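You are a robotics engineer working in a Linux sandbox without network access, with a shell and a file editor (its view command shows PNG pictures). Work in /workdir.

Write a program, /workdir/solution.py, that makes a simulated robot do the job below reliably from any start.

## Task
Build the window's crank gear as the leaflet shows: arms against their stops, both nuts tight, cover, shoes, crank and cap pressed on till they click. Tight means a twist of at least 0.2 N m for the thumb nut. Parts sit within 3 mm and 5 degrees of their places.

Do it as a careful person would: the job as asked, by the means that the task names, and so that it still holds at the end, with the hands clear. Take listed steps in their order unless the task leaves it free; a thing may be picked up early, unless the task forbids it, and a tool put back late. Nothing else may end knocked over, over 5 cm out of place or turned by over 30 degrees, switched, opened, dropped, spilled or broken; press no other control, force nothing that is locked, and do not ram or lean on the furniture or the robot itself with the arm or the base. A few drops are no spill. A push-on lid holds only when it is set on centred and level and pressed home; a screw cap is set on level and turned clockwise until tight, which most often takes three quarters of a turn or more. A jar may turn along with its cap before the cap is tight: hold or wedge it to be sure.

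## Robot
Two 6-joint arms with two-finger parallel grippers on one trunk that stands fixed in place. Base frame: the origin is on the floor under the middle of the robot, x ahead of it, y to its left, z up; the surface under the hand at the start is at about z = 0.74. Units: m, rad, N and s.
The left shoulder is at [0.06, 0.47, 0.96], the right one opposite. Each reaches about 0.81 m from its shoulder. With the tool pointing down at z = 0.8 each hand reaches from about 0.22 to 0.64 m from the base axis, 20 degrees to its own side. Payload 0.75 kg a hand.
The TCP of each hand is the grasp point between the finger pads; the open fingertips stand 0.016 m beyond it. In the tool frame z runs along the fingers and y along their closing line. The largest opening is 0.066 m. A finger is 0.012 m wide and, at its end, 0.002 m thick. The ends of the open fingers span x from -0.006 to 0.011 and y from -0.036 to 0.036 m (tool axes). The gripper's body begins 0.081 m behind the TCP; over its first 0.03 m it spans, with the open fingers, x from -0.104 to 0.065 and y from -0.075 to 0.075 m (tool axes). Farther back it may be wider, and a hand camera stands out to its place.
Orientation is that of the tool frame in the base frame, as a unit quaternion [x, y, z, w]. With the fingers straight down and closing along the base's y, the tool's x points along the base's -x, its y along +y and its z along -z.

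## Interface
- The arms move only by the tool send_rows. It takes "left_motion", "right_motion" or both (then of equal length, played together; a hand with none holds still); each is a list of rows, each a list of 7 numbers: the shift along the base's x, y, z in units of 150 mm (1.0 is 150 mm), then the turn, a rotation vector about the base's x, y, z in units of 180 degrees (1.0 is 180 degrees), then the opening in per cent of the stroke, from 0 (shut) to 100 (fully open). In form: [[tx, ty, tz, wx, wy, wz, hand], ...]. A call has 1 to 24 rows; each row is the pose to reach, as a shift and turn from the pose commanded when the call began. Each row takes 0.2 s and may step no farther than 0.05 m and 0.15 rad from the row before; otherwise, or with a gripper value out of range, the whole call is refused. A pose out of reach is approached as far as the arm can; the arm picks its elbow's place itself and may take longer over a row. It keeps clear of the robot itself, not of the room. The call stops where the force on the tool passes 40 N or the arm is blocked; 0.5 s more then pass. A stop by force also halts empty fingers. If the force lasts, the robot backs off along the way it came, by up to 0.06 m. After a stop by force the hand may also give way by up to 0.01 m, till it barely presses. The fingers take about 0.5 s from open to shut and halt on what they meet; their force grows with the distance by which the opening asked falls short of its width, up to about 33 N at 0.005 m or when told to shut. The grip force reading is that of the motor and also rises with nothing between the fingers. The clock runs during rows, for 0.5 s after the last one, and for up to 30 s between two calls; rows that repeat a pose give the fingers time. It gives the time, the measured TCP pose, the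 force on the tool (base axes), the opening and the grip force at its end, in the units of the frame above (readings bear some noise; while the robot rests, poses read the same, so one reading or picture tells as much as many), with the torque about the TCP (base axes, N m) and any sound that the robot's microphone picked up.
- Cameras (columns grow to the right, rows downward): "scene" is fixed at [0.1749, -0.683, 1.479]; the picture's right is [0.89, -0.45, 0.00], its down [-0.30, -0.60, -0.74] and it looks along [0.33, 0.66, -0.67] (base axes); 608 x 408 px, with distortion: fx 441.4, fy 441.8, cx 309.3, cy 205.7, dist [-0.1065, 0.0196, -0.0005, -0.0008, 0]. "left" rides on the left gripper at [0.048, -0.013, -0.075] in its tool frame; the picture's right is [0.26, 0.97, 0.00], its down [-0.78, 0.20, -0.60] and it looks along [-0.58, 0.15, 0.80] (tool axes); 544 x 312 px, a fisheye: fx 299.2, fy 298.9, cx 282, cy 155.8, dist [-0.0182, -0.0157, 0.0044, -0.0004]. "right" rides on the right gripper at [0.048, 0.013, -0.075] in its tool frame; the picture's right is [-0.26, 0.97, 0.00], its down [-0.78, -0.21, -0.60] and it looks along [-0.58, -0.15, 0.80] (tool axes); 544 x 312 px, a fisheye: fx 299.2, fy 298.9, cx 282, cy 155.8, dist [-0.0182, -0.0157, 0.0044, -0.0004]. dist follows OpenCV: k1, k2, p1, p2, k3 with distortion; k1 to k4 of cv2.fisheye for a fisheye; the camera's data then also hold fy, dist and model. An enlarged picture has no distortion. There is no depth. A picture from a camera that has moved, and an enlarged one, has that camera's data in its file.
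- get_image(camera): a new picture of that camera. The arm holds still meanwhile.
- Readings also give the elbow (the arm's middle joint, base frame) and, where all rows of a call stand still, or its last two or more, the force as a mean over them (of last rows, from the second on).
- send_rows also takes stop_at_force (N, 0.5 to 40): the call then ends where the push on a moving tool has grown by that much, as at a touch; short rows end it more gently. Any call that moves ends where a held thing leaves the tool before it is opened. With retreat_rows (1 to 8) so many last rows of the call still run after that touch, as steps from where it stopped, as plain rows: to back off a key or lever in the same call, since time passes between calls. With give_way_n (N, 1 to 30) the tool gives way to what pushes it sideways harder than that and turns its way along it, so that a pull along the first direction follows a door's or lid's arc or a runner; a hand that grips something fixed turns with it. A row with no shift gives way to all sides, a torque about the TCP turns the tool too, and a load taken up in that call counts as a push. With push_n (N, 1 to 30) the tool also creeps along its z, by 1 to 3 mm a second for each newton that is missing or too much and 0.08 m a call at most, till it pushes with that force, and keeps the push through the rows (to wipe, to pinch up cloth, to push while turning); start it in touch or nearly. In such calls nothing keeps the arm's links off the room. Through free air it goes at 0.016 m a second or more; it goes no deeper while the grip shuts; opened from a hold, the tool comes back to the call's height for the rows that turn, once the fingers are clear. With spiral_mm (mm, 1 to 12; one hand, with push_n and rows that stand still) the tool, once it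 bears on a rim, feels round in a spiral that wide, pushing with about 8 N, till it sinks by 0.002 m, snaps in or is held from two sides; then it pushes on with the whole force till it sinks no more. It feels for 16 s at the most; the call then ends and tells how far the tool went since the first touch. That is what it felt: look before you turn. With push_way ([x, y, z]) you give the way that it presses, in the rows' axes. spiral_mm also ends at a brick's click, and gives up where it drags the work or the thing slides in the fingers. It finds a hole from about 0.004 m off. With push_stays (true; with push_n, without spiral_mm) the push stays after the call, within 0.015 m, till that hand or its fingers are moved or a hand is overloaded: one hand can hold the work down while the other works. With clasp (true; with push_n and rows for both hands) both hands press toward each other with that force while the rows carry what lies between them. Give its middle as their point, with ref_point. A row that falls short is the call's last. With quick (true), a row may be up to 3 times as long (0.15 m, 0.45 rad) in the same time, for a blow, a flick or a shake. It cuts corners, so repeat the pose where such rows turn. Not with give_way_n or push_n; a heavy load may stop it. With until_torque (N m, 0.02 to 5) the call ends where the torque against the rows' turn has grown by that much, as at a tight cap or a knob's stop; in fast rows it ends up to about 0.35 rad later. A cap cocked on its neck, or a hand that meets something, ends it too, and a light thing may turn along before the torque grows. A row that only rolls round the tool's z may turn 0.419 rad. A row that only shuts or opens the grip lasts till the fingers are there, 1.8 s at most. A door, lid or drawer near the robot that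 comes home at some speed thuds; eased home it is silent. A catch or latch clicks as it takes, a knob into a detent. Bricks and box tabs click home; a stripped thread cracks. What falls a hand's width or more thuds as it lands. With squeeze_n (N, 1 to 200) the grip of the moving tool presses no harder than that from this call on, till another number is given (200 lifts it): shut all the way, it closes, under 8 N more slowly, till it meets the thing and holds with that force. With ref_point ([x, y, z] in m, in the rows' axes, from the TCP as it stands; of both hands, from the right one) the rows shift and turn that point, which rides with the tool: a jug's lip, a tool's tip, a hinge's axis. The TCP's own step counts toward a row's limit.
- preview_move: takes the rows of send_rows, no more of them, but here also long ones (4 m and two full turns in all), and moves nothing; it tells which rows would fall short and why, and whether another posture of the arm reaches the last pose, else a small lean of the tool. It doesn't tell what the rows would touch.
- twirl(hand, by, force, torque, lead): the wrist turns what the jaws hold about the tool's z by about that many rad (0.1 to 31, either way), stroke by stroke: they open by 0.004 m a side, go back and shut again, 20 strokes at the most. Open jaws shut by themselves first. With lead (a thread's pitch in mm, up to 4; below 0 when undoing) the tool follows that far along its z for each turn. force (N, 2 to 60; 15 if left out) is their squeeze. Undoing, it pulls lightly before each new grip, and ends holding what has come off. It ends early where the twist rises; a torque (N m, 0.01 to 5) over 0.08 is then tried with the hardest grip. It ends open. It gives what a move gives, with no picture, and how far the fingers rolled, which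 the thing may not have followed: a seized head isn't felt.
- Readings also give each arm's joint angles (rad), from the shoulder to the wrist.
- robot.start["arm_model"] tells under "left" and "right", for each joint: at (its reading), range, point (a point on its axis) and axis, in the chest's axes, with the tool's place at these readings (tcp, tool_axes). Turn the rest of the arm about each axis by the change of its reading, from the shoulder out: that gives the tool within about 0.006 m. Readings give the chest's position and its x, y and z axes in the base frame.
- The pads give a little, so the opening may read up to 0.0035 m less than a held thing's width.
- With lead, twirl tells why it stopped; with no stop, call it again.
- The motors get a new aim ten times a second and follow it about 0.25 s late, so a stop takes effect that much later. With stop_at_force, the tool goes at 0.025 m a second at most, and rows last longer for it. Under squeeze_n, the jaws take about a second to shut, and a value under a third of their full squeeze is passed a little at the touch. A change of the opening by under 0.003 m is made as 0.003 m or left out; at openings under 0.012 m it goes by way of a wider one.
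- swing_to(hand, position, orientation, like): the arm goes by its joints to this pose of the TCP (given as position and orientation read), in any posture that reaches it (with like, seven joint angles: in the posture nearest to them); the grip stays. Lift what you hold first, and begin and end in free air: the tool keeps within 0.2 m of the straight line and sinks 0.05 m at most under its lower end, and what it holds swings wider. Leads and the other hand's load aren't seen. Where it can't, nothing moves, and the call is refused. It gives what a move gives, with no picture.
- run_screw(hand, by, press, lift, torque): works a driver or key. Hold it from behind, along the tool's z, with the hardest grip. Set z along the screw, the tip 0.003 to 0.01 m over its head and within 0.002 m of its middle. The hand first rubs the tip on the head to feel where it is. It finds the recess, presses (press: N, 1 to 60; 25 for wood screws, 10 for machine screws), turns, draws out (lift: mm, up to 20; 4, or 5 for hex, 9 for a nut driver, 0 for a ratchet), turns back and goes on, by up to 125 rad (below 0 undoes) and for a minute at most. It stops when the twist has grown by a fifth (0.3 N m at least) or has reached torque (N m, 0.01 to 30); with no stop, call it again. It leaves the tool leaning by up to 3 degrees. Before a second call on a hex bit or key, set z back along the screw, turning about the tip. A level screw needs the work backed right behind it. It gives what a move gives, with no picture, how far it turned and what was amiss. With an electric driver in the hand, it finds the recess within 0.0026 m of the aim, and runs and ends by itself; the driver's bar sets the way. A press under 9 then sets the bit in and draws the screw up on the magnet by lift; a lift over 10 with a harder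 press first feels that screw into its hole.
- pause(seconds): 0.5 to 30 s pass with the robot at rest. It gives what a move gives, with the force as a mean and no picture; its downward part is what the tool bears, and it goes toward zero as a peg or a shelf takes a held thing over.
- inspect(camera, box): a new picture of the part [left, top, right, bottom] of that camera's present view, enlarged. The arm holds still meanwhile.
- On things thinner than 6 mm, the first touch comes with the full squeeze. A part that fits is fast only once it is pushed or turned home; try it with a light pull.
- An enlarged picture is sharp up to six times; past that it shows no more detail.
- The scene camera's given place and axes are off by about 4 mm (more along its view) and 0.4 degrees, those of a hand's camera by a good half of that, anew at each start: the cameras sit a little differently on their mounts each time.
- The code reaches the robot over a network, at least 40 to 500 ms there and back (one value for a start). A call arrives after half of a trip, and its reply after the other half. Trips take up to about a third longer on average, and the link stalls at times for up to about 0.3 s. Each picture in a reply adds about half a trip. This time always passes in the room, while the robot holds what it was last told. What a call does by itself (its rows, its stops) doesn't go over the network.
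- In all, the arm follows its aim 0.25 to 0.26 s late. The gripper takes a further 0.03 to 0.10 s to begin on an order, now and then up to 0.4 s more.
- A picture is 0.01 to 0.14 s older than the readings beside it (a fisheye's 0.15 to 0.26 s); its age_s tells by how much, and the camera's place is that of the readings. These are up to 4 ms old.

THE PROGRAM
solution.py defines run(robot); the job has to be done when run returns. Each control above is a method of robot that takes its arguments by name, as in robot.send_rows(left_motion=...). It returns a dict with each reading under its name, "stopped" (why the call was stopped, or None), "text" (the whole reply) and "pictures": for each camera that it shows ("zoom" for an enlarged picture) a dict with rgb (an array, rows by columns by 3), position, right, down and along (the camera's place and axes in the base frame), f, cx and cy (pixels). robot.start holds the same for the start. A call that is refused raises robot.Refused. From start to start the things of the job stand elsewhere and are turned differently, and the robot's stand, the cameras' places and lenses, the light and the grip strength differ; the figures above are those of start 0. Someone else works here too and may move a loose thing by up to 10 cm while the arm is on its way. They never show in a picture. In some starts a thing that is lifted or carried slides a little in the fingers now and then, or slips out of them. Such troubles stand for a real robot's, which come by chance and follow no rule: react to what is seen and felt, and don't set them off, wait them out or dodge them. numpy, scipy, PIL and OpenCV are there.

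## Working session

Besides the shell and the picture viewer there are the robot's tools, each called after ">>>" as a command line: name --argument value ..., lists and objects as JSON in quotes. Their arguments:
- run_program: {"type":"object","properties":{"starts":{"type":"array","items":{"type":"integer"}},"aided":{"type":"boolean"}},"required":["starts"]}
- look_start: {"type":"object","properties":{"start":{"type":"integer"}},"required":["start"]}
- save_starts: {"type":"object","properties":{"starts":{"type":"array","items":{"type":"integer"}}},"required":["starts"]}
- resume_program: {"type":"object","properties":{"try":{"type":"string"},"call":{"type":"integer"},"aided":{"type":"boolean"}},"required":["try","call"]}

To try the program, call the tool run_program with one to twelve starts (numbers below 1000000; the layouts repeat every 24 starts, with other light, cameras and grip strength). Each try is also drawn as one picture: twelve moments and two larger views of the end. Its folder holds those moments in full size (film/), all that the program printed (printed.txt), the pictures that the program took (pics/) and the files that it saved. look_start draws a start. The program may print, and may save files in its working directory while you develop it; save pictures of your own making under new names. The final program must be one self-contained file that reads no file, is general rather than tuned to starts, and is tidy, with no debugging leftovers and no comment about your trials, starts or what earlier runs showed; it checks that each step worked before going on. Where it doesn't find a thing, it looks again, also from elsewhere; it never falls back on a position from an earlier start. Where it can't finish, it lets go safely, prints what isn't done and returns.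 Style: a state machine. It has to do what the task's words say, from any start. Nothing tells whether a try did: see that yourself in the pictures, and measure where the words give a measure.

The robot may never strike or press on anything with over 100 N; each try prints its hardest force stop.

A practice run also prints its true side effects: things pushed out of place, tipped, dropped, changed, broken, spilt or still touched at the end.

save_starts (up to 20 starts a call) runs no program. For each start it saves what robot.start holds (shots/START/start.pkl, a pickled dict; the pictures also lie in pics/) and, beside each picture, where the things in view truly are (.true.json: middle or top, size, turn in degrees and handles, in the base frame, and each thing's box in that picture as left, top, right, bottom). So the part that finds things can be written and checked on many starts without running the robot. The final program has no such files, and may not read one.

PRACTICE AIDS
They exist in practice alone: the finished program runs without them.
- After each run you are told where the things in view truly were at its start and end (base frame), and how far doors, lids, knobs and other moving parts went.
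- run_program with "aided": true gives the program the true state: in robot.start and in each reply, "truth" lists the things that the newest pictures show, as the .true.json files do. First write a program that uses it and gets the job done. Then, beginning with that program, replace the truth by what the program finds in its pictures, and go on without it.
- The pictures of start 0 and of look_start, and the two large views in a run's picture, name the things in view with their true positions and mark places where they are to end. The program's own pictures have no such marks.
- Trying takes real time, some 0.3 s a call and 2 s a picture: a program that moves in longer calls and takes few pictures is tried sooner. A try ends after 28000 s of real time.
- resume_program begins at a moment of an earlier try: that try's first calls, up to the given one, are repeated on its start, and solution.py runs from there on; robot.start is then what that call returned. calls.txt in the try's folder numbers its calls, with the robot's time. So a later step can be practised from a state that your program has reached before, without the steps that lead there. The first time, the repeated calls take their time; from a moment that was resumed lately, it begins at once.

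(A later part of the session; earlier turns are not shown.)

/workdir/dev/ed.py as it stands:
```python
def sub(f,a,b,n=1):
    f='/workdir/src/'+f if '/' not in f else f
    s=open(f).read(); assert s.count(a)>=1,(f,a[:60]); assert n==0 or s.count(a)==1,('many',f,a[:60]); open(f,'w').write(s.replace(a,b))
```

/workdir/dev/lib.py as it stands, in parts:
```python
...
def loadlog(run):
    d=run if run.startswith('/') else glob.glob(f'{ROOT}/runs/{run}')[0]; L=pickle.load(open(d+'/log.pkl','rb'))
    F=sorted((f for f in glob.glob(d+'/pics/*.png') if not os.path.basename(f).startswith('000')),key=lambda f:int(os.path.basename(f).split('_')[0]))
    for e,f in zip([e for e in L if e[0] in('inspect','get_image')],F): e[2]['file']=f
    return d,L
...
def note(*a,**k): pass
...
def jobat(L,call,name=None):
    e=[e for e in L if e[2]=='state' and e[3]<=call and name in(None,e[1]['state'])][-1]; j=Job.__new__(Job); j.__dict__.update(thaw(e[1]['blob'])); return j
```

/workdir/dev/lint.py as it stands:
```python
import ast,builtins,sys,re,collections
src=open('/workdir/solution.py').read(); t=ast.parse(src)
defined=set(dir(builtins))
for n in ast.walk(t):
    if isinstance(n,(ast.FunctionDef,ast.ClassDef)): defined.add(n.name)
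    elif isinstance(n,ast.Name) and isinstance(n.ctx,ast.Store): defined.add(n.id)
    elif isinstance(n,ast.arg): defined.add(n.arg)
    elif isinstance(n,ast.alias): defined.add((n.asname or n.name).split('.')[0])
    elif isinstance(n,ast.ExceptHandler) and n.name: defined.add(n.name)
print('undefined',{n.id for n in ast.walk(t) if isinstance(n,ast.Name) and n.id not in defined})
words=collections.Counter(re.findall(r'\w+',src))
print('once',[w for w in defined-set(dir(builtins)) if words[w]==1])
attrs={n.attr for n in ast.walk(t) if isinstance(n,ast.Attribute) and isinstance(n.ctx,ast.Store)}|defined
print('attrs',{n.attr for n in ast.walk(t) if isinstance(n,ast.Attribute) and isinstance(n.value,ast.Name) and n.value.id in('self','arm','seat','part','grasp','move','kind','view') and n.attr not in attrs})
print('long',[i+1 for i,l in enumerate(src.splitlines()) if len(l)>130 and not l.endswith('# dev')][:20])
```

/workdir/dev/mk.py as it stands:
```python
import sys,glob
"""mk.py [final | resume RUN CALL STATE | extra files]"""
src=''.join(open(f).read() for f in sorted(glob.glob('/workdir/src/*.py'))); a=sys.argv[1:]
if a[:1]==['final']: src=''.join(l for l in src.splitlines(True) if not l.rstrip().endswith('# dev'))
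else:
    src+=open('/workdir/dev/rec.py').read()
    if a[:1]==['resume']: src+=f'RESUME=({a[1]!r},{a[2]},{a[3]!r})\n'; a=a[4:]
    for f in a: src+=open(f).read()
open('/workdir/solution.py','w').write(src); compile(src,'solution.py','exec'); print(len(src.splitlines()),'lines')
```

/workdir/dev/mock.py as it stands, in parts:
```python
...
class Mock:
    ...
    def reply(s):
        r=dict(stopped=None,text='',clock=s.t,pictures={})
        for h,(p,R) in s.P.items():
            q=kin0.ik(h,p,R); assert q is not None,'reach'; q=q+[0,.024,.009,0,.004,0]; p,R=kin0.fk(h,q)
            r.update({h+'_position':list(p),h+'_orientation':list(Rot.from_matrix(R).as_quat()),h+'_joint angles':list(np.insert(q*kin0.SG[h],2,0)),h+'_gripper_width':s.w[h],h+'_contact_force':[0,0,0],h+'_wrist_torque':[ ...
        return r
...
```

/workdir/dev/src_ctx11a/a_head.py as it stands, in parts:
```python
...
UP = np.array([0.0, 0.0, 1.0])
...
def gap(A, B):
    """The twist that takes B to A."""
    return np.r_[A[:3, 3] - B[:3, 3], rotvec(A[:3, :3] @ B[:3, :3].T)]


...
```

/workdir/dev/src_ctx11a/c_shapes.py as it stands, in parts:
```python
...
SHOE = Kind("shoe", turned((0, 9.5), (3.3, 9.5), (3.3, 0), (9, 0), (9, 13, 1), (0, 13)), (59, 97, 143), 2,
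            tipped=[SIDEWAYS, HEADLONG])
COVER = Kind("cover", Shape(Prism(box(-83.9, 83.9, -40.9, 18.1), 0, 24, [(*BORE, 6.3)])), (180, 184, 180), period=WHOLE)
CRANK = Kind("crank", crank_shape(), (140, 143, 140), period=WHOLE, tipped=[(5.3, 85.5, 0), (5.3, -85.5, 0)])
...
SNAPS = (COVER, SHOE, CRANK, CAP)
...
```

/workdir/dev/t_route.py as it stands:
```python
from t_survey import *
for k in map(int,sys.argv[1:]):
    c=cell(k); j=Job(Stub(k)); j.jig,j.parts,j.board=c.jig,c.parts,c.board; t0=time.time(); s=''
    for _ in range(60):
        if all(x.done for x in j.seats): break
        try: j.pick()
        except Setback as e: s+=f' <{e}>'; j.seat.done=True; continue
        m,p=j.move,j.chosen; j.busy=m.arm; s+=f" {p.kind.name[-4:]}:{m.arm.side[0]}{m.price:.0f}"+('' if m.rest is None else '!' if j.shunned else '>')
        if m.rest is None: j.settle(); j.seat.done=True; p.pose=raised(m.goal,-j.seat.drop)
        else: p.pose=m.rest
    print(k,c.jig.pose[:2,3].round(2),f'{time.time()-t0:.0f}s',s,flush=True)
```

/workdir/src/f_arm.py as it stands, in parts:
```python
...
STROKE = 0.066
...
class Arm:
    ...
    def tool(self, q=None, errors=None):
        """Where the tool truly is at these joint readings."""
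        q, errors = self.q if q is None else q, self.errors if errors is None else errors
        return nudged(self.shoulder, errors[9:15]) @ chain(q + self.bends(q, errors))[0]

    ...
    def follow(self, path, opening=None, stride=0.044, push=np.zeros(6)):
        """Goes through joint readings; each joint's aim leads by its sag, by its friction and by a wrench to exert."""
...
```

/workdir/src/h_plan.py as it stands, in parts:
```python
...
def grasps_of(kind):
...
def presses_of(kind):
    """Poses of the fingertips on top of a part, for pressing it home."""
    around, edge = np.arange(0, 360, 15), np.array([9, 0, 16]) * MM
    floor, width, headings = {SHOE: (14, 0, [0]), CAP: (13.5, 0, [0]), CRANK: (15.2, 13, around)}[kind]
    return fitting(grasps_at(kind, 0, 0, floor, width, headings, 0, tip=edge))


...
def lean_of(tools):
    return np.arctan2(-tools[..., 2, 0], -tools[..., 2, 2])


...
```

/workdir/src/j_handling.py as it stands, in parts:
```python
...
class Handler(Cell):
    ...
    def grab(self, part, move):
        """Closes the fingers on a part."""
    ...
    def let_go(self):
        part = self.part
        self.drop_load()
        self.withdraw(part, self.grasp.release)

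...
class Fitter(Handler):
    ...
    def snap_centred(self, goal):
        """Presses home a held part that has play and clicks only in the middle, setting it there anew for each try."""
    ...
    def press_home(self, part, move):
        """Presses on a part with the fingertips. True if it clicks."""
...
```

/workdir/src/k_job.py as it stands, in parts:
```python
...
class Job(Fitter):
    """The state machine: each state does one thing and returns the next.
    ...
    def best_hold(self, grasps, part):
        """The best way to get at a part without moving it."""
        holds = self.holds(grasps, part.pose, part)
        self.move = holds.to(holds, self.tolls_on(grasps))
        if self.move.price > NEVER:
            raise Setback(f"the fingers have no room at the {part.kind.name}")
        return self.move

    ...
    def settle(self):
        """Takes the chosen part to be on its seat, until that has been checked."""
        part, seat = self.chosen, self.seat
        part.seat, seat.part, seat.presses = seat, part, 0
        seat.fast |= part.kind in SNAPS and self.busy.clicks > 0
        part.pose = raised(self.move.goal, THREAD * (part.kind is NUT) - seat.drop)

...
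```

```bash
cd /workdir; awk '$1>=1050 && $1<=1070' runs/025_start74/notes.txt | cut -c1-170; echo; awk '$1>=988 && $1<=1012' runs/025_start80/notes.txt | cut -c1-170; grep -l "pop" runs/02[1-5]*/notes.txt; grep -h "heard" runs/02[1-5]*/notes.txt | sed 's/.*text=//' | sort | uniq -c | sort -rn | head
```

```text
1052 2212s take score=0.73 twist=[0.8 -0.5 0.2 -1.6 0.3 0.2] swell=0.2m
1052 2212s landed miss=[-0.8 1.3 0.7]
1053 2214s closed width=[22.9] want=24.0m
1055 2216s study score=0.67 twist=[-0.4 -0.5 0.3 2.8 5.6 -17.0] lscore=0.66 width=[22.9]
1055 @fit
1057 2220s sight score=0.80 twist=[0.1 -0.4 0.4 -0.4 -1.9 -1.0] count=113
1057 2220s study score=0.74 twist=[0.6 -0.4 0.1 -4.3 4.0 -18.6] lscore=0.75 width=[22.9]
1059 2223s sight score=0.79 twist=[-0.2 0.1 -0.1 0.7 0.2 -0.2] count=210
1059 2223s study score=0.72 twist=[0.6 -0.4 0.1 -3.8 1.8 -20.2] lscore=0.73 width=[22.9]
1059 2223s guide score=0.80 twist=[-0.0 -0.1 0.0 -3.3 -0.7 -0.0] count=124 aside=[-0.0 0.1 72.0]
1064 2232s peck spot=[0.0 0.0] was=[-1.4 0.2 -0.9] now=[-0.5 0.3 -1.7] force=[-2.1 1.2 3.2]
1065 2234s peck spot=[0.0 0.0] was=[-0.5 0.3 -1.7] now=[1.2 0.2 -5.0] force=[-1.2 0.6 1.2]
1065 2234s down planned=7.5m off=[1.0 0.3 7.0 -1.6 0.9 1.9] force=[-1.2 0.6 1.2]
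1066 2236s event text=['heard: pop']
1066 2236s down planned=4.0m off=[0.9 0.8 3.8 1.7 -3.4 -1.0] force=[-5.4 5.2 2.5]
1067 2238s down planned=0.5m off=[1.5 0.5 3.2 -1.4 -6.0 -1.7] force=[-1.3 0.2 4.5]
1068 2240s down planned=-3.0m off=[3.2 0.7 3.2 -6.9 -14.5 -3.5] force=[1.1 -2.1 6.5]
1069 2242s press want=8 off=[-0.7 1.4 -0.1 -0.1 3.4 3.7] force=[1.1 -1.7 11.6] clicks=0
1070 2244s press want=11 off=[-0.4 1.5 -0.2 3.1 6.9 3.9] force=[-5.6 4.8 15.5] clicks=0

990 2022s take score=0.68 twist=[-0.3 0.1 0.4 -0.9 1.5 -2.8] swell=0.6m
990 2022s landed miss=[-1.1 -0.7 -0.2]
991 2024s closed width=[22.3] want=24.0m
993 2026s study score=0.67 twist=[0.2 -0.5 -0.1 -1.3 5.6 21.7] lscore=0.67 width=[22.3]
993 @fit
995 2030s sight score=0.69 twist=[-0.5 -0.1 -0.2 0.3 -1.9 1.5] count=248
995 2030s study score=0.60 twist=[0.3 -0.4 -0.3 -10.1 12.4 22.6] lscore=0.61 width=[22.3]
997 2032s sight score=0.70 twist=[-0.5 -0.1 -0.2 0.7 -1.6 1.1] count=237
997 2032s study score=0.58 twist=[0.4 -0.4 -0.3 -8.2 6.2 24.5] lscore=0.57 width=[22.3]
997 2032s guide score=0.68 twist=[-0.1 -0.1 0.1 19.2 22.1 0.0] count=62 aside=[1.5 -1.5 72.1]
1002 2041s event text=['heard: pop']
1002 2041s peck spot=[0.0 0.0] was=[-3.5 -1.4 0.5] now=[-1.3 -1.3 0.3] force=[-7.2 6.6 5.0]
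1003 2043s event text=['heard: snap']
1003 2043s peck spot=[0.0 0.0] was=[-1.3 -1.3 0.3] now=[0.7 -1.5 -6.3] force=[-0.5 0.6 0.5]
1003 2043s down planned=7.5m off=[2.7 -0.9 5.7 -2.7 2.2 -0.1] force=[-0.5 0.6 0.5]
1004 2045s down planned=4.0m off=[0.6 -1.4 3.2 2.2 3.7 -0.7] force=[10.9 -7.9 -2.2]
1005 2048s down planned=0.5m off=[0.6 -1.3 3.1 -5.7 -0.2 3.9] force=[-1.8 0.4 5.2]
1006 2049s down planned=-3.0m off=[2.3 -0.8 3.2 -11.2 -5.5 3.7] force=[0.1 -0.5 7.7]
1009 @check
1010 2056s sight score=0.73 twist=[-0.3 -0.5 -0.2 -1.1 -3.2 0.2] count=241
1010 2056s check score=0.40 twist=[-0.0 -0.5 3.4 5.4 3.6 22.1] misfit=0.45
1012 2058s sight score=0.76 twist=[-0.1 1.1 -0.4 2.2 1.3 -1.1] count=500
1012 2058s check score=0.70 twist=[0.2 -0.5 3.9 44.7 32.0 8.2] misfit=0.49
1012 @choose
1012 @align
runs/025_start74/notes.txt
runs/025_start80/notes.txt
     96 ['heard: snap']
      2 ['heard: pop']
      1 ['heard: thud']
```

```bash
cd /workdir/dev; cat > a_tmp.py <<'E'
from ed import sub
sub('a_head','import itertools\n','import itertools\nimport re\n')
sub('f_arm','STIFFNESS = np.array([43, 265, 227, 10, 37, 10])        # N m per rad','STIFFNESS = np.array([60, 230, 240, 35, 80, 20])        # N m per rad')
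sub('f_arm','self.opening, self.clicks = STROKE, 0','self.opening, self.clicks, self.pops = STROKE, 0, 0')
sub('f_arm','''        """Uses one of the robot's controls, and listens for a click meanwhile."""''','''        """Uses one of the robot's controls, and listens meanwhile for snaps that take, pop open or fall back in."""''')
sub('f_arm','''        self.clicks += any(line.startswith("heard") and ("snap" in line or "click" in line)
                           for line in reply.get("text", "").splitlines())
''','''        heard = " ".join(line for line in reply.get("text", "").splitlines() if line.startswith("heard"))
        for sound in re.findall("pop|snap|click", heard):
            if sound == "pop":
                self.pops += 1
            elif self.pops:
                self.pops -= 1
            else:
                self.clicks += 1
''')
sub('f_arm','''            if self.clicks:
                break
            miss''','''            if self.clicks or self.pops:
                break
            miss''')
sub('j_handling','''            if arm.clicks:
                break
            aside''','''            if arm.clicks or arm.pops:
                break
            aside''')
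sub('k_job','''    Suspects are seats whose parts may have been turned, and tolls make a grasp dearer each time it fails."""''',
'''    Suspects are seats whose parts may have been turned, and unsure ones those whose snaps may have popped open.
    Tolls make a grasp dearer each time it fails."""''')
sub('k_job','''        self.finds, self.leads, self.surveyed, self.suspects, self.askew = [], [], False, [], set()
''','''        self.finds, self.leads, self.surveyed = [], [], False
        self.suspects, self.askew, self.unsure, self.popped = [], set(), [], False
''')
sub('k_job','''    # ------------------------------------------------------------ states
''','''    def suspect_turning(self):
        self.suspects = [seat for kind in (CRANK, SHOE) for seat in self.seats if seat.kind is kind and seat.done]

    # ------------------------------------------------------------ states
''')
sub('k_job','''        unchecked = [seat for seat in self.seats if seat.part and not seat.done]
''','''        for arm in (arm for arm in self.arms if arm.pops):
            arm.pops, self.popped = 0, True
            self.unsure = 2 * [seat for seat in self.seats if seat.kind in SNAPS and seat.fast]
        if self.popped and self.unsure:
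            return self.secure
        unchecked = [seat for seat in self.seats if seat.part and not seat.done]
''')
sub('k_job','''        self.let_go()
        self.settle()
        return self.check
''','''        self.let_go()
        self.settle()
        return self.choose
''')
sub('k_job','''            self.suspects = [s for sort in (CRANK, SHOE) for s in self.seats if s.kind is sort]
''','''            self.suspect_turning()
''')
sub('k_job','''    def align(self):''','''    def secure(self):
        """Presses anew on the next of the parts whose snaps may have popped open."""
        self.seat = seat = self.unsure.pop(0)
        self.chosen = part = seat.part
        self.setbacks[seat] += 0.5
        self.suspect_turning()
        if seat.kind is COVER:
            self.grab(part, self.best_hold(grasps_of(COVER), part))
            self.snap_centred(self.jig.pose @ seat.pose)
            self.let_go()
        else:
            self.press_home(part, self.best_hold(presses_of(seat.kind), part))
        self.popped = not self.busy.clicks
        return self.choose

    def align(self):''')
sub('k_job','''        undone = [seat.kind.name for seat in self.seats if not seat.done or seat in self.askew]
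''','''        undone = [seat.kind.name for seat in self.seats if not seat.done or seat in self.askew]
        undone += ["a snap that popped open"] * self.popped
''')
E
cat ed.py; python a_tmp.py; cat drops.py | head -40
```

```text
def sub(f,a,b,n=1):
    f='/workdir/src/'+f if '/' not in f else f
    s=open(f).read(); assert s.count(a)>=1,(f,a[:60]); assert n==0 or s.count(a)==1,('many',f,a[:60]); open(f,'w').write(s.replace(a,b))

_follow, _take, DROP = Arm.follow, Handler.take, dict(armed=False, seen=set(), rng=None)
def _take2(self, part, move):
    _take(self, part, move)
    if DROP['rng'] is None: DROP['rng'] = np.random.default_rng(int(abs(self.jig.pose[0, 3]) * 1e7))
    DROP['armed'] = id(self.seat) not in DROP['seen'] and DROP['rng'].random() < 0.4
    DROP['seen'].add(id(self.seat))
def _follow2(self, path, opening=None, stride=0.044, push=np.zeros(6)):
    if DROP['armed'] and len(self.load) and stride == 0.03:
        DROP['armed'] = False
        _follow(self, path[:DROP['rng'].integers(1, len(path) + 1)], None, stride)
        note('DROP', at=self.tool()[:3, 3] - [0.5, 0, TABLE]); self.grip(min(STROKE, self.width + 0.012)); self.grip(0)
    return _follow(self, path, opening, stride, push)
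Arm.follow, Handler.take = _follow2, _take2Traceback (most recent call last):
  File "/workdir/dev/a_tmp.py", line 2, in <module>
    sub('a_head','import itertools\n','import itertools\nimport re\n')
    ~~~^^^^^^^^^^^^^^^^^^^^^^^^^^^^^^^^^^^^^^^^^^^^^^^^^^^^^^^^^^^^^^^
  File "/workdir/dev/ed.py", line 3, in sub
    s=open(f).read(); assert s.count(a)>=1,(f,a[:60]); assert n==0 or s.count(a)==1,('many',f,a[:60]); open(f,'w').write(s.replace(a,b))
      ~~~~^^^
FileNotFoundError: [Errno 2] No such file or directory: '/workdir/src/a_head'
```

```bash
cd /workdir/dev; sed -i -E "s/^sub\('([a-z_]+)',/sub('\1.py',/" a_tmp.py; python a_tmp.py; cd ..; git status 2>/dev/null | head -2; grep -n "clicks" src/*.py | cut -c1-140
```

```text
src/f_arm.py:93:        self.opening, self.clicks, self.pops = STROKE, 0, 0
src/f_arm.py:111:                self.clicks += 1
src/f_arm.py:281:        """Pushes straight down under a pose of the tool, with one force after another, until something clicks."""
src/f_arm.py:284:            if self.clicks or self.pops:
src/f_arm.py:290:            note("press", want=force, off=gap(self.tool(), tool), force=self.force, clicks=self.clicks)  # dev
src/j_handling.py:91:        arm.load, arm.girth, arm.clicks = carry(self.held, part.kind.shape.sample), max(1 * MM, arm.width - 3 * MM), 0
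src/j_handling.py:282:        """Presses home a held part that has play and clicks only in the middle, setting it there anew for each try.""
src/j_handling.py:286:                if arm.clicks or norm(gap(self.carried(), aim) * [1, 1, 0.3, 0, 0, 0.05]) < leeway:
src/j_handling.py:292:            if arm.clicks or arm.pops:
src/j_handling.py:299:        """Presses on a part with the fingertips. True if it clicks."""
src/j_handling.py:302:        arm.clicks = 0
src/j_handling.py:305:        return arm.clicks > 0
src/k_job.py:100:        seat.fast |= part.kind in SNAPS and self.busy.clicks > 0
src/k_job.py:228:        if seat.kind is LEVER or seat.kind is SHOE and arm.clicks:
src/k_job.py:291:        self.popped = not self.busy.clicks
```

```bash
cd /workdir/dev; cat > a_tmp.py <<'E'
from ed import sub
sub('k_job.py','= [], set(), [], False','= [], set(), [], 0')
sub('k_job.py','arm.pops, self.popped = 0, True','arm.pops, self.popped = 0, self.popped + arm.pops')
sub('k_job.py','self.popped = not self.busy.clicks','self.popped -= self.busy.clicks > 0')
E
python a_tmp.py; cat > pop.py <<'E'

_finish = Job.finish
def finish(self):
    if not hasattr(self, 'tested') and all(s.done for s in self.seats) and int(abs(self.jig.pose[0, 3]) * 1e7) % 3 == 0:
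        self.tested = True; note('BUILT'); print('built before the pull test')
        self.seat = next(s for s in self.seats if s.kind is COVER); self.chosen = part = self.seat.part
        self.grab(part, self.best_hold(grasps_of(COVER), part)); arm = self.busy
        for f in (6, 9, 12, 15, 18, 21):
            arm.follow([arm.plan], stride=.003, push=np.r_[f * UP, 0, 0, 0]); note('PULL', f=f, force=arm.force, off=gap(arm.tool(), arm.tool(arm.plan)), pops=arm.pops)
            if arm.pops or gap(arm.tool(), arm.tool(arm.plan))[2] > 0.006: break
        arm.follow([arm.plan], stride=.01); self.let_go()
        arm.pops = max(arm.pops, 1)
        return self.choose
    return _finish(self)
Job.finish = finish
E
cat > a_tmp.py <<'E'
from lib import *
for r in (73,74,76,78,80,81):
    d,L=loadlog(f'025_start{r}'); job=jobat(L,10**6); job.upset=set()
    part=next(s for s in job.seats if s.kind is COVER).part
    for busy in job.arms:
        job.busy=busy
        try: m=job.best_hold(grasps_of(COVER),part); print(r,m.arm.side,round(m.price,1),(m.grasp.pose[:3,3]*1e3).round(),np.degrees(lean_of(m.start@m.grasp.pose)).round())
        except Setback as e: print(r,e)
E
python a_tmp.py; time python t_route.py 0 7 | tail -30; cd ..; python dev/mk.py final; python dev/lint.py
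```

```text
73 left 2.2 [-21. -11.  32.] 24.0
73 left 2.9 [-21. -11.  32.] 24.0
74 right 6.8 [-18. -11.  32.] 30.0
74 right 6.1 [-18. -11.  32.] 30.0
76 right 3.2 [-19. -11.  32.] 24.0
76 right 2.5 [-19. -11.  32.] 24.0
78 left 2.2 [-21. -11.  32.] 24.0
78 left 2.9 [-21. -11.  32.] 24.0
80 left 2.4 [-21. -11.  32.] 24.0
80 left 3.1 [-21. -11.  32.] 24.0
81 left 2.3 [-21. -11.  32.] 24.0
81 left 3.0 [-21. -11.  32.] 24.0
0 [ 0.53 -0.03] 44s  ring:l3 hing:l3 hing:r3  arm:r1>  arm:l5  arm:r2 ring:r3 ring:r2 ndle:l4 late:r7  nut:l1  nut:r2 llar:l3 over:r3 shoe:r1> shoe:l2 shoe:r2 rank:l7 cap:l2
7 [0.53 0.06] 57s  ring:l7! ring:l0 hing:l2 hing:l2  arm:r7  arm:r0>  arm:l2 ring:r5 ring:l2 ndle:l0 late:l5  nut:l1  nut:l0 llar:l1 over:l2 shoe:r3 shoe:r0> shoe:l1 rank:l3> rank:l8> rank:l1 <no cap is to be seen>
2403 lines
undefined set()
once []
attrs set()
long [360, 638, 2125, 2238]
real	1m41.842s
user	2m27.627s
sys	0m0.117s
```

```bash
cd /workdir; rm -rf dev/src_ctx12a; cp -r src dev/src_ctx12a; python dev/mk.py dev/pop.py
```

```text
2509 lines
```

>>> run_program --starts '[12,13,14,15,16,17,18,19,20,21,22,23]' --aided true

```text
start 12: the program ran to its end; ended at 2346 s after 1111 calls; force stops 0; side effects: none; picture: runs/026_start12/film.png
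truly, at the start (base frame, m): pivot bushing middle [0.435, 0.258, 0.749], turned 76.0 degrees; toothed window arm middle [0.31, -0.239, 0.746], turned -89.0 degrees; spacer ring middle [0.256, -0.086, 0.744], turned -132.0 degrees; pivot bushing middle [0.519, 0.263, 0.749], turned -118.0 degrees; toothed window arm middle [0.424, -0.221, 0.746], turned -98.0 degrees; spacer ring middle [0.638, -0.208, 0.744], turned -52.0 degrees; bronze foot bearing middle [0.593, 0.161, 0.746], turned -152.0 degrees; pinion spindle middle [0.638, -0.072, 0.776], turned -175.0 degrees; gear top plate middle [0.34, 0.18, 0.748], turned -91.0 degrees; spindle collar middle [0.632, 0.09, 0.747], turned 54.0 degrees; track shoe middle [0.627, -0.12, 0.746], turned -94.0 degrees; thumb nut middle [0.389, 0.01, 0.747], turned -90.0 degrees; thumb nut middle [0.385, -0.04, 0.747], turned -3.0 degrees; gear cover middle [0.328, -0.049, 0.752], turned -90.0 degrees; spare window crank middle [0.451, 0.182, 0.75], turned -98.0 degrees; crank cap middle [0.425, 0.109, 0.746], turned 76.0 degrees
truly, at the end (base frame, m): toothed window arm middle [0.553, 0.033, 0.77], turned 91.0 degrees; pinion spindle middle [0.517, -0.019, 0.79], turned -152.0 degrees; gear top plate middle [0.531, -0.039, 0.789], turned -90.0 degrees; track shoe middle [0.552, 0.096, 0.774], turned -69.0 degrees; track shoe middle [0.552, -0.174, 0.774], turned -143.0 degrees; gear cover middle [0.528, -0.039, 0.798], turned -90.0 degrees; spare window crank middle [0.533, -0.045, 0.83], turned -59.0 degrees; crank cap middle [0.518, -0.021, 0.836], turned 32.0 degrees; slotted basket lid middle [0.355, -0.679, 0.751], turned -88.0 degrees
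The crank gear is built.

start 13: the program ran to its end; ended at 2543 s after 1325 calls; force stops 0; side effects: none; picture: runs/026_start13/film.png
truly, at the start (base frame, m): pivot bushing middle [0.391, -0.094, 0.749], turned 119.0 degrees; toothed window arm middle [0.324, -0.27, 0.746], turned -88.0 degrees; spacer ring middle [0.582, -0.281, 0.744], turned 145.0 degrees; pivot bushing middle [0.561, 0.093, 0.749], turned 76.0 degrees; toothed window arm middle [0.402, -0.245, 0.746], turned -90.0 degrees; spacer ring middle [0.475, -0.302, 0.744], turned -21.0 degrees; bronze foot bearing middle [0.265, -0.231, 0.746], turned 26.0 degrees; pinion spindle middle [0.641, 0.057, 0.776], turned -161.0 degrees; gear top plate middle [0.353, 0.139, 0.748], turned 74.0 degrees; spindle collar middle [0.641, -0.206, 0.747], turned -28.0 degrees; track shoe middle [0.592, -0.329, 0.746], turned 32.0 degrees; thumb nut middle [0.387, -0.029, 0.747], turned -114.0 degrees; track shoe middle [0.59, -0.382, 0.746], turned 21.0 degrees; thumb nut middle [0.46, -0.135, 0.747], turned -123.0 degrees; gear cover middle [0.315, -0.08, 0.752], turned -85.0 degrees; spare window crank middle [0.481, 0.141, 0.75], turned -178.0 degrees
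truly, at the end (base frame, m): toothed window arm middle [0.553, -0.018, 0.77], turned 91.0 degrees; toothed window arm middle [0.553, -0.161, 0.77], turned -91.0 degrees; gear top plate middle [0.53, -0.089, 0.789], turned -89.0 degrees; track shoe middle [0.552, 0.046, 0.774], turned 66.0 degrees; track shoe middle [0.552, -0.224, 0.774], turned 71.0 degrees; gear cover middle [0.528, -0.089, 0.798], turned -90.0 degrees; spare window crank middle [0.533, -0.094, 0.83], turned -59.0 degrees; crank cap middle [0.519, -0.071, 0.836], turned 151.0 degrees; slotted basket lid middle [0.355, -0.729, 0.751], turned -88.0 degrees; slotted basket lid middle [0.361, -0.602, 0.751], turned -93.0 degrees
the collar does not go in
built before the pull test
The crank gear is built.

start 14: the program ran to its end; ended at 2813 s after 1202 calls; force stops 0; side effects: none; picture: runs/026_start14/film.png
truly, at the start (base frame, m): pivot bushing middle [0.395, -0.021, 0.749], turned 31.0 degrees; toothed window arm middle [0.307, -0.313, 0.746], turned 83.0 degrees; spacer ring middle [0.633, -0.142, 0.744], turned -78.0 degrees; pivot bushing middle [0.689, 0.168, 0.749], turned -80.0 degrees; toothed window arm middle [0.407, -0.33, 0.746], turned -72.0 degrees; spacer ring middle [0.438, -0.178, 0.744], turned -75.0 degrees; bronze foot bearing middle [0.367, -0.211, 0.746], turned 16.0 degrees; pinion spindle middle [0.474, -0.054, 0.776], turned -114.0 degrees; gear top plate middle [0.326, 0.114, 0.748], turned -85.0 degrees; spindle collar middle [0.427, 0.206, 0.747], turned -169.0 degrees; track shoe middle [0.604, -0.287, 0.746], turned -106.0 degrees; thumb nut middle [0.415, 0.024, 0.747], turned -102.0 degrees; track shoe middle [0.502,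 -0.342, 0.746], turned -72.0 degrees; thumb nut middle [0.444, -0.114, 0.747], turned -4.0 degrees; gear cover middle [0.328, -0.099, 0.752], turned -90.0 degrees; spare window crank middle [0.48, 0.121, 0.75], turned -23.0 degrees
truly, at the end (base frame, m): toothed window arm middle [0.553, -0.16, 0.77], turned -91.0 degrees; toothed window arm middle [0.553, -0.018, 0.77], turned 91.0 degrees; pinion spindle middle [0.518, -0.069, 0.79], turned -111.0 degrees; gear top plate middle [0.53, -0.089, 0.789], turned -90.0 degrees; track shoe middle [0.552, -0.224, 0.774], turned -133.0 degrees; track shoe middle [0.552, 0.046, 0.774], turned -34.0 degrees; gear cover middle [0.528, -0.089, 0.798], turned -90.0 degrees; spare window crank middle [0.533, -0.094, 0.83], turned -58.0 degrees; crank cap middle [0.519, -0.07, 0.836], turned -43.0 degrees; slotted basket lid middle [0.355, -0.729, 0.751], turned -88.0 degrees; slotted basket lid middle [0.361, -0.602, 0.751], turned -93.0 degrees
the bushing is not under the hand
built before the pull test
The crank gear is built.

start 15: the program ran to its end; ended at 2313 s after 1038 calls; force stops 0; side effects: none; picture: runs/026_start15/film.png
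truly, at the start (base frame, m): pivot bushing middle [0.671, 0.215, 0.749], turned 23.0 degrees; toothed window arm middle [0.343, -0.278, 0.746], turned -82.0 degrees; spacer ring middle [0.404, -0.074, 0.744], turned -157.0 degrees; pivot bushing middle [0.558, 0.153, 0.749], turned 162.0 degrees; toothed window arm middle [0.445, -0.237, 0.746], turned 74.0 degrees; spacer ring middle [0.613, -0.113, 0.744], turned 140.0 degrees; bronze foot bearing middle [0.602, 0.137, 0.746], turned 157.0 degrees; pinion spindle middle [0.622, 0.004, 0.776], turned 64.0 degrees; gear top plate middle [0.311, 0.194, 0.748], turned -94.0 degrees; spindle collar middle [0.451, -0.008, 0.747], turned 179.0 degrees; track shoe middle [0.543, -0.243, 0.746], turned -71.0 degrees; thumb nut middle [0.411, -0.028, 0.747], turned -97.0 degrees; track shoe middle [0.521, -0.292, 0.746], turned -61.0 degrees; thumb nut middle [0.457, 0.042, 0.747], turned 88.0 degrees; gear cover middle [0.313, -0.075, 0.752], turned -98.0 degrees; spare window crank middle [0.46, 0.177, 0.75], turned 55.0 degrees
truly, at the end (base frame, m): toothed window arm middle [0.553, -0.11, 0.77], turned -91.0 degrees; toothed window arm middle [0.553, 0.031, 0.77], turned 91.0 degrees; gear top plate middle [0.53, -0.039, 0.789], turned -90.0 degrees; track shoe middle [0.552, 0.095, 0.774], turned -48.0 degrees; track shoe middle [0.552, -0.173, 0.774], turned -87.0 degrees; gear cover middle [0.528, -0.039, 0.798], turned -90.0 degrees; spare window crank middle [0.532, -0.045, 0.83], turned -60.0 degrees; crank cap middle [0.519, -0.021, 0.836], turned -166.0 degrees; slotted basket lid middle [0.355, -0.679, 0.751], turned -88.0 degrees; slotted basket lid middle [0.361, -0.552, 0.751], turned -93.0 degrees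; blue bottle collar middle [0.34, 0.544, 0.75], turned -90.0 degrees
The crank gear is built.

start 16: the program ran to its end; ended at 2960 s after 1408 calls; force stops 4, the hardest at 46 N; side effects: none; picture: runs/026_start16/film.png
truly, at the start (base frame, m): pivot bushing middle [0.622, 0.159, 0.749], turned -148.0 degrees; toothed window arm middle [0.308, -0.316, 0.746], turned -83.0 degrees; spacer ring middle [0.413, -0.37, 0.744], turned -145.0 degrees; pivot bushing middle [0.645, -0.107, 0.749], turned 37.0 degrees; toothed window arm middle [0.407, -0.23, 0.746], turned -94.0 degrees; spacer ring middle [0.492, -0.34, 0.744], turned 37.0 degrees; bronze foot bearing middle [0.506, 0.096, 0.746], turned -107.0 degrees; pinion spindle middle [0.664, 0.089, 0.776], turned 41.0 degrees; gear top plate middle [0.352, 0.132, 0.748], turned -87.0 degrees; spindle collar middle [0.683, 0.206, 0.747], turned 24.0 degrees; track shoe middle [0.646, -0.286, 0.746], turned -166.0 degrees; thumb nut middle [0.345, -0.01, 0.747], turned -52.0 degrees; track shoe middle [0.595, -0.334, 0.746], turned -36.0 degrees; thumb nut middle [0.388, -0.094, 0.747], turned -65.0 degrees; gear cover middle [0.315, -0.131, 0.752], turned -86.0 degrees; spare window crank middle [0.44, 0.157, 0.75], turned 122.0 degrees
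truly, at the end (base frame, m): toothed window arm middle [0.554, -0.158, 0.77], turned -89.0 degrees; gear top plate middle [0.531, -0.09, 0.789], turned -90.0 degrees; track shoe middle [0.552, 0.047, 0.774], turned -147.0 degrees; track shoe middle [0.555, -0.222, 0.774], turned -55.0 degrees; gear cover middle [0.528, -0.089, 0.798], turned -90.0 degrees; spare window crank middle [0.534, -0.094, 0.83], turned -57.0 degrees; crank cap middle [0.518, -0.071, 0.836], turned -147.0 degrees; slotted basket lid middle [0.355, -0.729, 0.751], turned -88.0 degrees; slotted basket lid middle [0.361, -0.602, 0.751], turned -93.0 degrees
what the right hand held has slipped out
the toothed arm is not on its seat
the thumb nut is not under the hand
the thumb nut is not under the hand
the thumb nut is not on its seat
the fingers do not get to the crank
Not done: shoe

start 17: the program ran to its end; ended at 2519 s after 1282 calls; force stops 0; side effects: none; picture: runs/026_start17/film.png
truly, at the start (base frame, m): pivot bushing middle [0.37, -0.008, 0.749], turned -25.0 degrees; toothed window arm middle [0.307, -0.168, 0.746], turned -81.0 degrees; spacer ring middle [0.422, -0.231, 0.744], turned -135.0 degrees; pivot bushing middle [0.468, 0.037, 0.749], turned 152.0 degrees; toothed window arm middle [0.404, -0.111, 0.746], turned -90.0 degrees; spacer ring middle [0.521, -0.213, 0.744], turned 28.0 degrees; bronze foot bearing middle [0.46, -0.11, 0.746], turned 93.0 degrees; pinion spindle middle [0.369, 0.203, 0.776], turned 23.0 degrees; gear top plate middle [0.324, 0.329, 0.748], turned 117.0 degrees; spindle collar middle [0.531, 0.26, 0.747], turned 15.0 degrees; track shoe middle [0.606, -0.142, 0.746], turned -52.0 degrees; thumb nut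 middle [0.397, 0.048, 0.747], turned -22.0 degrees; track shoe middle [0.641, -0.209, 0.746], turned 87.0 degrees; thumb nut middle [0.442, 0.101, 0.747], turned 164.0 degrees; gear cover middle [0.304, 0.077, 0.752], turned -91.0 degrees; spare window crank middle [0.454, 0.27, 0.75], turned 109.0 degrees
truly, at the end (base frame, m): toothed window arm middle [0.553, 0.131, 0.77], turned 91.0 degrees; toothed window arm middle [0.553, -0.01, 0.77], turned -91.0 degrees; gear top plate middle [0.531, 0.061, 0.789], turned -90.0 degrees; track shoe middle [0.552, 0.195, 0.774], turned 50.0 degrees; track shoe middle [0.552, -0.074, 0.774], turned 98.0 degrees; gear cover middle [0.528, 0.061, 0.798], turned -89.0 degrees; spare window crank middle [0.532, 0.055, 0.83], turned -60.0 degrees; crank cap middle [0.518, 0.079, 0.836], turned 39.0 degrees; blue bottle collar middle [0.34, 0.644, 0.75], turned -90.0 degrees; yellow bottle hood middle [0.34, 0.549, 0.764], turned -90.0 degrees; slotted basket lid middle [0.355, -0.579, 0.751], turned -88.0 degrees
built before the pull test
The crank gear is built.

start 18: the program ran to its end; ended at 1740 s after 547 calls; force stops 0; side effects: none; picture: runs/026_start18/film.png
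truly, at the start (base frame, m): pivot bushing middle [0.353, 0.151, 0.749], turned 103.0 degrees; toothed window arm middle [0.272, -0.193, 0.746], turned -91.0 degrees; spacer ring middle [0.395, -0.081, 0.744], turned 108.0 degrees; pivot bushing middle [0.35, 0.258, 0.749], turned -41.0 degrees; toothed window arm middle [0.357, -0.187, 0.746], turned -89.0 degrees; spacer ring middle [0.513, -0.255, 0.744], turned -113.0 degrees; bronze foot bearing middle [0.464, -0.252, 0.746], turned -170.0 degrees; pinion spindle middle [0.675, 0.281, 0.776], turned 63.0 degrees; gear top plate middle [0.275, 0.22, 0.748], turned -88.0 degrees; spindle collar middle [0.568, 0.017, 0.747], turned -180.0 degrees; track shoe middle [0.522, -0.177, 0.746], turned -106.0 degrees; thumb nut middle [0.392, 0.083, 0.747], turned 167.0 degrees; track shoe middle [0.455, -0.196, 0.746], turned -179.0 degrees; thumb nut middle [0.394, 0.001, 0.747], turned 43.0 degrees; gear cover middle [0.299, 0.008, 0.752], turned -92.0 degrees; spare window crank middle [0.431, 0.279, 0.75], turned 53.0 degrees
truly, at the end (base frame, m): pivot bushing middle [0.504, -0.013, 0.771], turned 64.0 degrees; toothed window arm middle [0.503, -0.059, 0.77], turned -91.0 degrees; spacer ring middle [0.366, -0.077, 0.744], turned 43.0 degrees; pivot bushing middle [0.503, 0.035, 0.771], turned -116.0 degrees; toothed window arm middle [0.42, -0.118, 0.75], turned -63.0 degrees; spacer ring middle [0.513, -0.255, 0.744], turned -113.0 degrees; bronze foot bearing middle [0.466, 0.032, 0.758], turned -102.0 degrees; pinion spindle middle [0.675, 0.281, 0.776], turned 63.0 degrees; gear top plate middle [0.275, 0.22, 0.748], turned -88.0 degrees; spindle collar middle [0.568, 0.017, 0.747], turned -180.0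 degrees; track shoe middle [0.522, -0.177, 0.746], turned -106.0 degrees; thumb nut middle [0.392, 0.083, 0.747], turned 167.0 degrees; track shoe middle [0.455, -0.196, 0.746], turned -179.0 degrees; thumb nut middle [0.394, 0.001, 0.747], turned 43.0 degrees; gear cover middle [0.299, 0.008, 0.752], turned -92.0 degrees; spare window crank middle [0.431, 0.279, 0.75], turned 53.0 degrees
what the right hand held has slipped out
no toothed arm is to be seen
no toothed arm is to be seen
no toothed arm is to be seen
no toothed arm is to be seen
no toothed arm is to be seen
no toothed arm is to be seen
no toothed arm is to be seen
no toothed arm is to be seen
Not done: toothed arm, spacer ring, spacer ring, spindle, top plate, thumb nut, thumb nut, collar, cover, shoe, shoe, crank, cap

start 19: the program ran to its end; ended at 2393 s after 1267 calls; force stops 0; side effects: none; picture: runs/026_start19/film.png
truly, at the start (base frame, m): pivot bushing middle [0.574, 0.155, 0.749], turned 27.0 degrees; toothed window arm middle [0.36, -0.252, 0.746], turned -81.0 degrees; spacer ring middle [0.591, -0.308, 0.744], turned -108.0 degrees; pivot bushing middle [0.429, 0.268, 0.749], turned -14.0 degrees; toothed window arm middle [0.461, -0.216, 0.746], turned -89.0 degrees; spacer ring middle [0.702, -0.215, 0.744], turned 165.0 degrees; bronze foot bearing middle [0.456, 0.22, 0.746], turned 117.0 degrees; pinion spindle middle [0.658, -0.107, 0.776], turned 30.0 degrees; gear top plate middle [0.356, 0.142, 0.748], turned -93.0 degrees; spindle collar middle [0.461, -0.085, 0.747], turned -178.0 degrees; track shoe middle [0.599, -0.231, 0.746], turned 168.0 degrees; thumb nut middle [0.503, 0.114, 0.747], turned 120.0 degrees; track shoe middle [0.7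, -0.257, 0.746], turned 174.0 degrees; thumb nut middle [0.485, 0.032, 0.747], turned 41.0 degrees; gear cover middle [0.363, -0.052, 0.752], turned -86.0 degrees; spare window crank middle [0.507, 0.211, 0.75], turned -77.0 degrees
truly, at the end (base frame, m): toothed window arm middle [0.603, 0.032, 0.77], turned 91.0 degrees; toothed window arm middle [0.603, -0.11, 0.77], turned -91.0 degrees; gear top plate middle [0.58, -0.039, 0.789], turned -90.0 degrees; track shoe middle [0.602, -0.174, 0.774], turned 134.0 degrees; track shoe middle [0.602, 0.096, 0.774], turned -161.0 degrees; gear cover middle [0.578, -0.039, 0.798], turned -91.0 degrees; spare window crank middle [0.581, -0.045, 0.83], turned -60.0 degrees; crank cap middle [0.567, -0.021, 0.836], turned -108.0 degrees; slotted basket lid middle [0.405, -0.679, 0.751], turned -88.0 degrees
the top plate is not under the hand
The crank gear is built.

start 20: the program ran to its end; ended at 2313 s after 1168 calls; force stops 0; side effects: none; picture: runs/026_start20/film.png
truly, at the start (base frame, m): pivot bushing middle [0.436, 0.197, 0.749], turned 5.0 degrees; toothed window arm middle [0.305, -0.297, 0.746], turned -105.0 degrees; spacer ring middle [0.639, -0.33, 0.744], turned 68.0 degrees; pivot bushing middle [0.621, 0.102, 0.749], turned 171.0 degrees; toothed window arm middle [0.444, -0.268, 0.746], turned -89.0 degrees; spacer ring middle [0.504, -0.295, 0.744], turned -108.0 degrees; bronze foot bearing middle [0.272, -0.024, 0.746], turned -33.0 degrees; pinion spindle middle [0.636, -0.031, 0.776], turned 136.0 degrees; gear top plate middle [0.328, 0.101, 0.748], turned -92.0 degrees; spindle collar middle [0.554, 0.115, 0.747], turned 103.0 degrees; track shoe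 middle [0.584, -0.25, 0.746], turned -68.0 degrees; thumb nut middle [0.468, 0.004, 0.747], turned 67.0 degrees; track shoe middle [0.5, -0.359, 0.746], turned 31.0 degrees; thumb nut middle [0.445, -0.07, 0.747], turned -18.0 degrees; gear cover middle [0.356, -0.098, 0.752], turned 94.0 degrees; spare window crank middle [0.467, 0.136, 0.75], turned -159.0 degrees
truly, at the end (base frame, m): toothed window arm middle [0.553, -0.018, 0.77], turned 91.0 degrees; toothed window arm middle [0.553, -0.16, 0.77], turned -91.0 degrees; bronze foot bearing middle [0.516, -0.067, 0.758], turned -90.0 degrees; pinion spindle middle [0.517, -0.069, 0.79], turned -156.0 degrees; gear top plate middle [0.53, -0.09, 0.789], turned -90.0 degrees; track shoe middle [0.552, -0.224, 0.774], turned -170.0 degrees; track shoe middle [0.552, 0.045, 0.774], turned 12.0 degrees; gear cover middle [0.528, -0.089, 0.798], turned -90.0 degrees; spare window crank middle [0.533, -0.095, 0.829], turned -59.0 degrees; crank cap middle [0.519, -0.071, 0.836], turned -105.0 degrees; slotted basket lid middle [0.355, -0.729, 0.751], turned -88.0 degrees; slotted basket lid middle [0.361, -0.602, 0.751], turned -93.0 degrees
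The crank gear is built.

start 21: the program ran to its end; ended at 2333 s after 724 calls; force stops 0; side effects: none; picture: runs/026_start21/film.png
truly, at the start (base frame, m): pivot bushing middle [0.618, -0.082, 0.749], turned 92.0 degrees; toothed window arm middle [0.299, -0.256, 0.746], turned -88.0 degrees; spacer ring middle [0.642, -0.185, 0.744], turned -154.0 degrees; pivot bushing middle [0.559, 0.162, 0.749], turned 153.0 degrees; toothed window arm middle [0.452, -0.235, 0.746], turned -76.0 degrees; spacer ring middle [0.585, -0.203, 0.744], turned 63.0 degrees; bronze foot bearing middle [0.543, -0.283, 0.746], turned -104.0 degrees; pinion spindle middle [0.62, 0.163, 0.776], turned -122.0 degrees; gear top plate middle [0.33, 0.159, 0.748], turned -84.0 degrees; spindle collar middle [0.417, 0.047, 0.747], turned 96.0 degrees; track shoe middle [0.656, -0.301, 0.746], turned -114.0 degrees; thumb nut middle [0.405, 0.003, 0.747], turned -108.0 degrees; track shoe middle [0.634, -0.257, 0.746], turned 70.0 degrees; thumb nut middle [0.437, -0.116, 0.747], turned 107.0 degrees; gear cover middle [0.327, -0.057, 0.752], turned -97.0 degrees; spare window crank middle [0.432, 0.184, 0.75], turned -18.0 degrees
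truly, at the end (base frame, m): pivot bushing middle [0.553, -0.063, 0.771], turned 105.0 degrees; toothed window arm middle [0.463, -0.069, 0.753], turned 91.0 degrees; spacer ring middle [0.642, -0.185, 0.744], turned -154.0 degrees; pivot bushing middle [0.554, -0.015, 0.771], turned 116.0 degrees; toothed window arm middle [0.553, 0.031, 0.77], turned 91.0 degrees; spacer ring middle [0.585, -0.203, 0.744], turned 63.0 degrees; bronze foot bearing middle [0.516, -0.018, 0.758], turned -111.0 degrees; pinion spindle middle [0.62, 0.163, 0.776], turned -122.0 degrees; gear top plate middle [0.33, 0.159, 0.748], turned -84.0 degrees; spindle collar middle [0.417, 0.047, 0.747], turned 96.0 degrees; track shoe middle [0.656, -0.301, 0.746], turned -114.0 degrees; thumb nut middle [0.405, 0.003, 0.747], turned -108.0 degrees; track shoe middle [0.634, -0.257, 0.746], turned 70.0 degrees; thumb nut middle [0.438, -0.115, 0.747], turned 108.0 degrees; gear cover middle [0.326, -0.056, 0.752], turned -98.0 degrees; spare window crank middle [0.432, 0.184, 0.75], turned -18.0 degrees
what the left hand held has slipped out
the toothed arm is not where it was
something lies where the toothed arm was to be set down
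there is no way to take the toothed arm to its place
the toothed arm is not where it was
no toothed arm is to be seen
no toothed arm is to be seen
no toothed arm is to be seen
no toothed arm is to be seen
no toothed arm is to be seen
the toothed arm is not where it was
Not done: toothed arm, spacer ring, spacer ring, spindle, top plate, thumb nut, thumb nut, collar, cover, shoe, shoe, crank, cap

start 22: the program ran to its end; ended at 2870 s after 1347 calls; force stops 0; side effects: none; picture: runs/026_start22/film.png
truly, at the start (base frame, m): pivot bushing middle [0.431, -0.161, 0.749], turned 107.0 degrees; toothed window arm middle [0.372, -0.316, 0.746], turned 79.0 degrees; spacer ring middle [0.671, -0.153, 0.744], turned 166.0 degrees; pivot bushing middle [0.547, 0.208, 0.749], turned -166.0 degrees; toothed window arm middle [0.502, -0.318, 0.746], turned -87.0 degrees; spacer ring middle [0.674, -0.285, 0.744], turned -35.0 degrees; bronze foot bearing middle [0.467, -0.202, 0.746], turned -137.0 degrees; pinion spindle middle [0.697, 0.161, 0.776], turned -64.0 degrees; gear top plate middle [0.369, 0.149, 0.748], turned -83.0 degrees; spindle collar middle [0.641, 0.094, 0.747], turned 107.0 degrees; track shoe middle [0.628, -0.308, 0.746], turned -85.0 degrees; thumb nut middle [0.435, 0.008, 0.747], turned 64.0 degrees; track shoe middle [0.627, -0.38, 0.746], turned -179.0 degrees; thumb nut middle [0.491, -0.119, 0.747], turned 86.0 degrees; gear cover middle [0.364, -0.117, 0.752], turned -96.0 degrees; spare window crank middle [0.478, 0.09, 0.75], turned -123.0 degrees
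truly, at the end (base frame, m): toothed window arm middle [0.603, -0.018, 0.77], turned 91.0 degrees; toothed window arm middle [0.603, -0.159, 0.77], turned -91.0 degrees; gear top plate middle [0.58, -0.089, 0.789], turned -90.0 degrees; track shoe middle [0.602, 0.046, 0.774], turned -56.0 degrees; track shoe middle [0.602, -0.223, 0.774], turned -137.0 degrees; gear cover middle [0.578, -0.089, 0.798], turned -90.0 degrees; spare window crank middle [0.584, -0.094, 0.829], turned -57.0 degrees; crank cap middle [0.569, -0.071, 0.836], turned -147.0 degrees; slotted basket lid middle [0.405, -0.729, 0.751], turned -88.0 degrees
The crank gear is built.

start 23: the program ran to its end; ended at 704 s after 333 calls; force stops 0; side effects: none; picture: runs/026_start23/film.png
truly, at the start (base frame, m): pivot bushing middle [0.387, 0.094, 0.749], turned -38.0 degrees; toothed window arm middle [0.337, -0.126, 0.746], turned -97.0 degrees; spacer ring middle [0.612, 0.014, 0.744], turned -3.0 degrees; pivot bushing middle [0.267, 0.039, 0.749], turned -110.0 degrees; toothed window arm middle [0.421, -0.103, 0.746], turned -95.0 degrees; spacer ring middle [0.589, -0.128, 0.744], turned 72.0 degrees; bronze foot bearing middle [0.461, 0.28, 0.746], turned 28.0 degrees; pinion spindle middle [0.545, 0.227, 0.776], turned -116.0 degrees; gear top plate middle [0.317, 0.324, 0.748], turned 68.0 degrees; spindle collar middle [0.699, 0.347, 0.747], turned 19.0 degrees; track shoe middle [0.531, -0.222, 0.746], turned 38.0 degrees; thumb nut middle [0.4, 0.016, 0.747], turned 148.0 degrees; track shoe middle [0.394, -0.232, 0.746], turned -22.0 degrees; thumb nut middle [0.449, 0.092, 0.747], turned -56.0 degrees; gear cover middle [0.328, 0.051,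 0.752], turned -90.0 degrees; spare window crank middle [0.434, 0.176, 0.755], turned -92.0 degrees
truly, at the end (base frame, m): pivot bushing middle [0.553, 0.037, 0.771], turned 8.0 degrees; toothed window arm middle [0.552, 0.132, 0.77], turned 90.0 degrees; spacer ring middle [0.612, 0.014, 0.744], turned -3.0 degrees; pivot bushing middle [0.553, 0.085, 0.771], turned -39.0 degrees; toothed window arm middle [0.553, -0.009, 0.77], turned -91.0 degrees; spacer ring middle [0.554, 0.037, 0.776], turned 117.0 degrees; bronze foot bearing middle [0.517, 0.081, 0.758], turned 46.0 degrees; pinion spindle middle [0.545, 0.227, 0.776], turned -116.0 degrees; gear top plate middle [0.317, 0.324, 0.748], turned 68.0 degrees; spindle collar middle [0.699, 0.347, 0.747], turned 19.0 degrees; track shoe middle [0.531, -0.222, 0.746], turned 38.0 degrees; thumb nut middle [0.4, 0.016, 0.747], turned 148.0 degrees; track shoe middle [0.394, -0.232, 0.746], turned -22.0 degrees; thumb nut middle [0.449, 0.092, 0.747], turned -56.0 degrees; gear cover middle [0.328, 0.051, 0.752], turned -90.0 degrees; spare window crank middle [0.434, 0.176, 0.755], turned -92.0 degrees
there is no way to take the spacer ring to its place
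there is no way to take the spacer ring to its place
there is no way to take the spacer ring to its place
there is no way to take the spacer ring to its place
there is no way to take the spacer ring to its place
there is no way to take the spacer ring to its place
there is no way to take the spacer ring to its place
there is no way to take the spacer ring to its place
Not done: spacer ring, spindle, top plate, thumb nut, thumb nut, collar, cover, shoe, shoe, crank, cap
```

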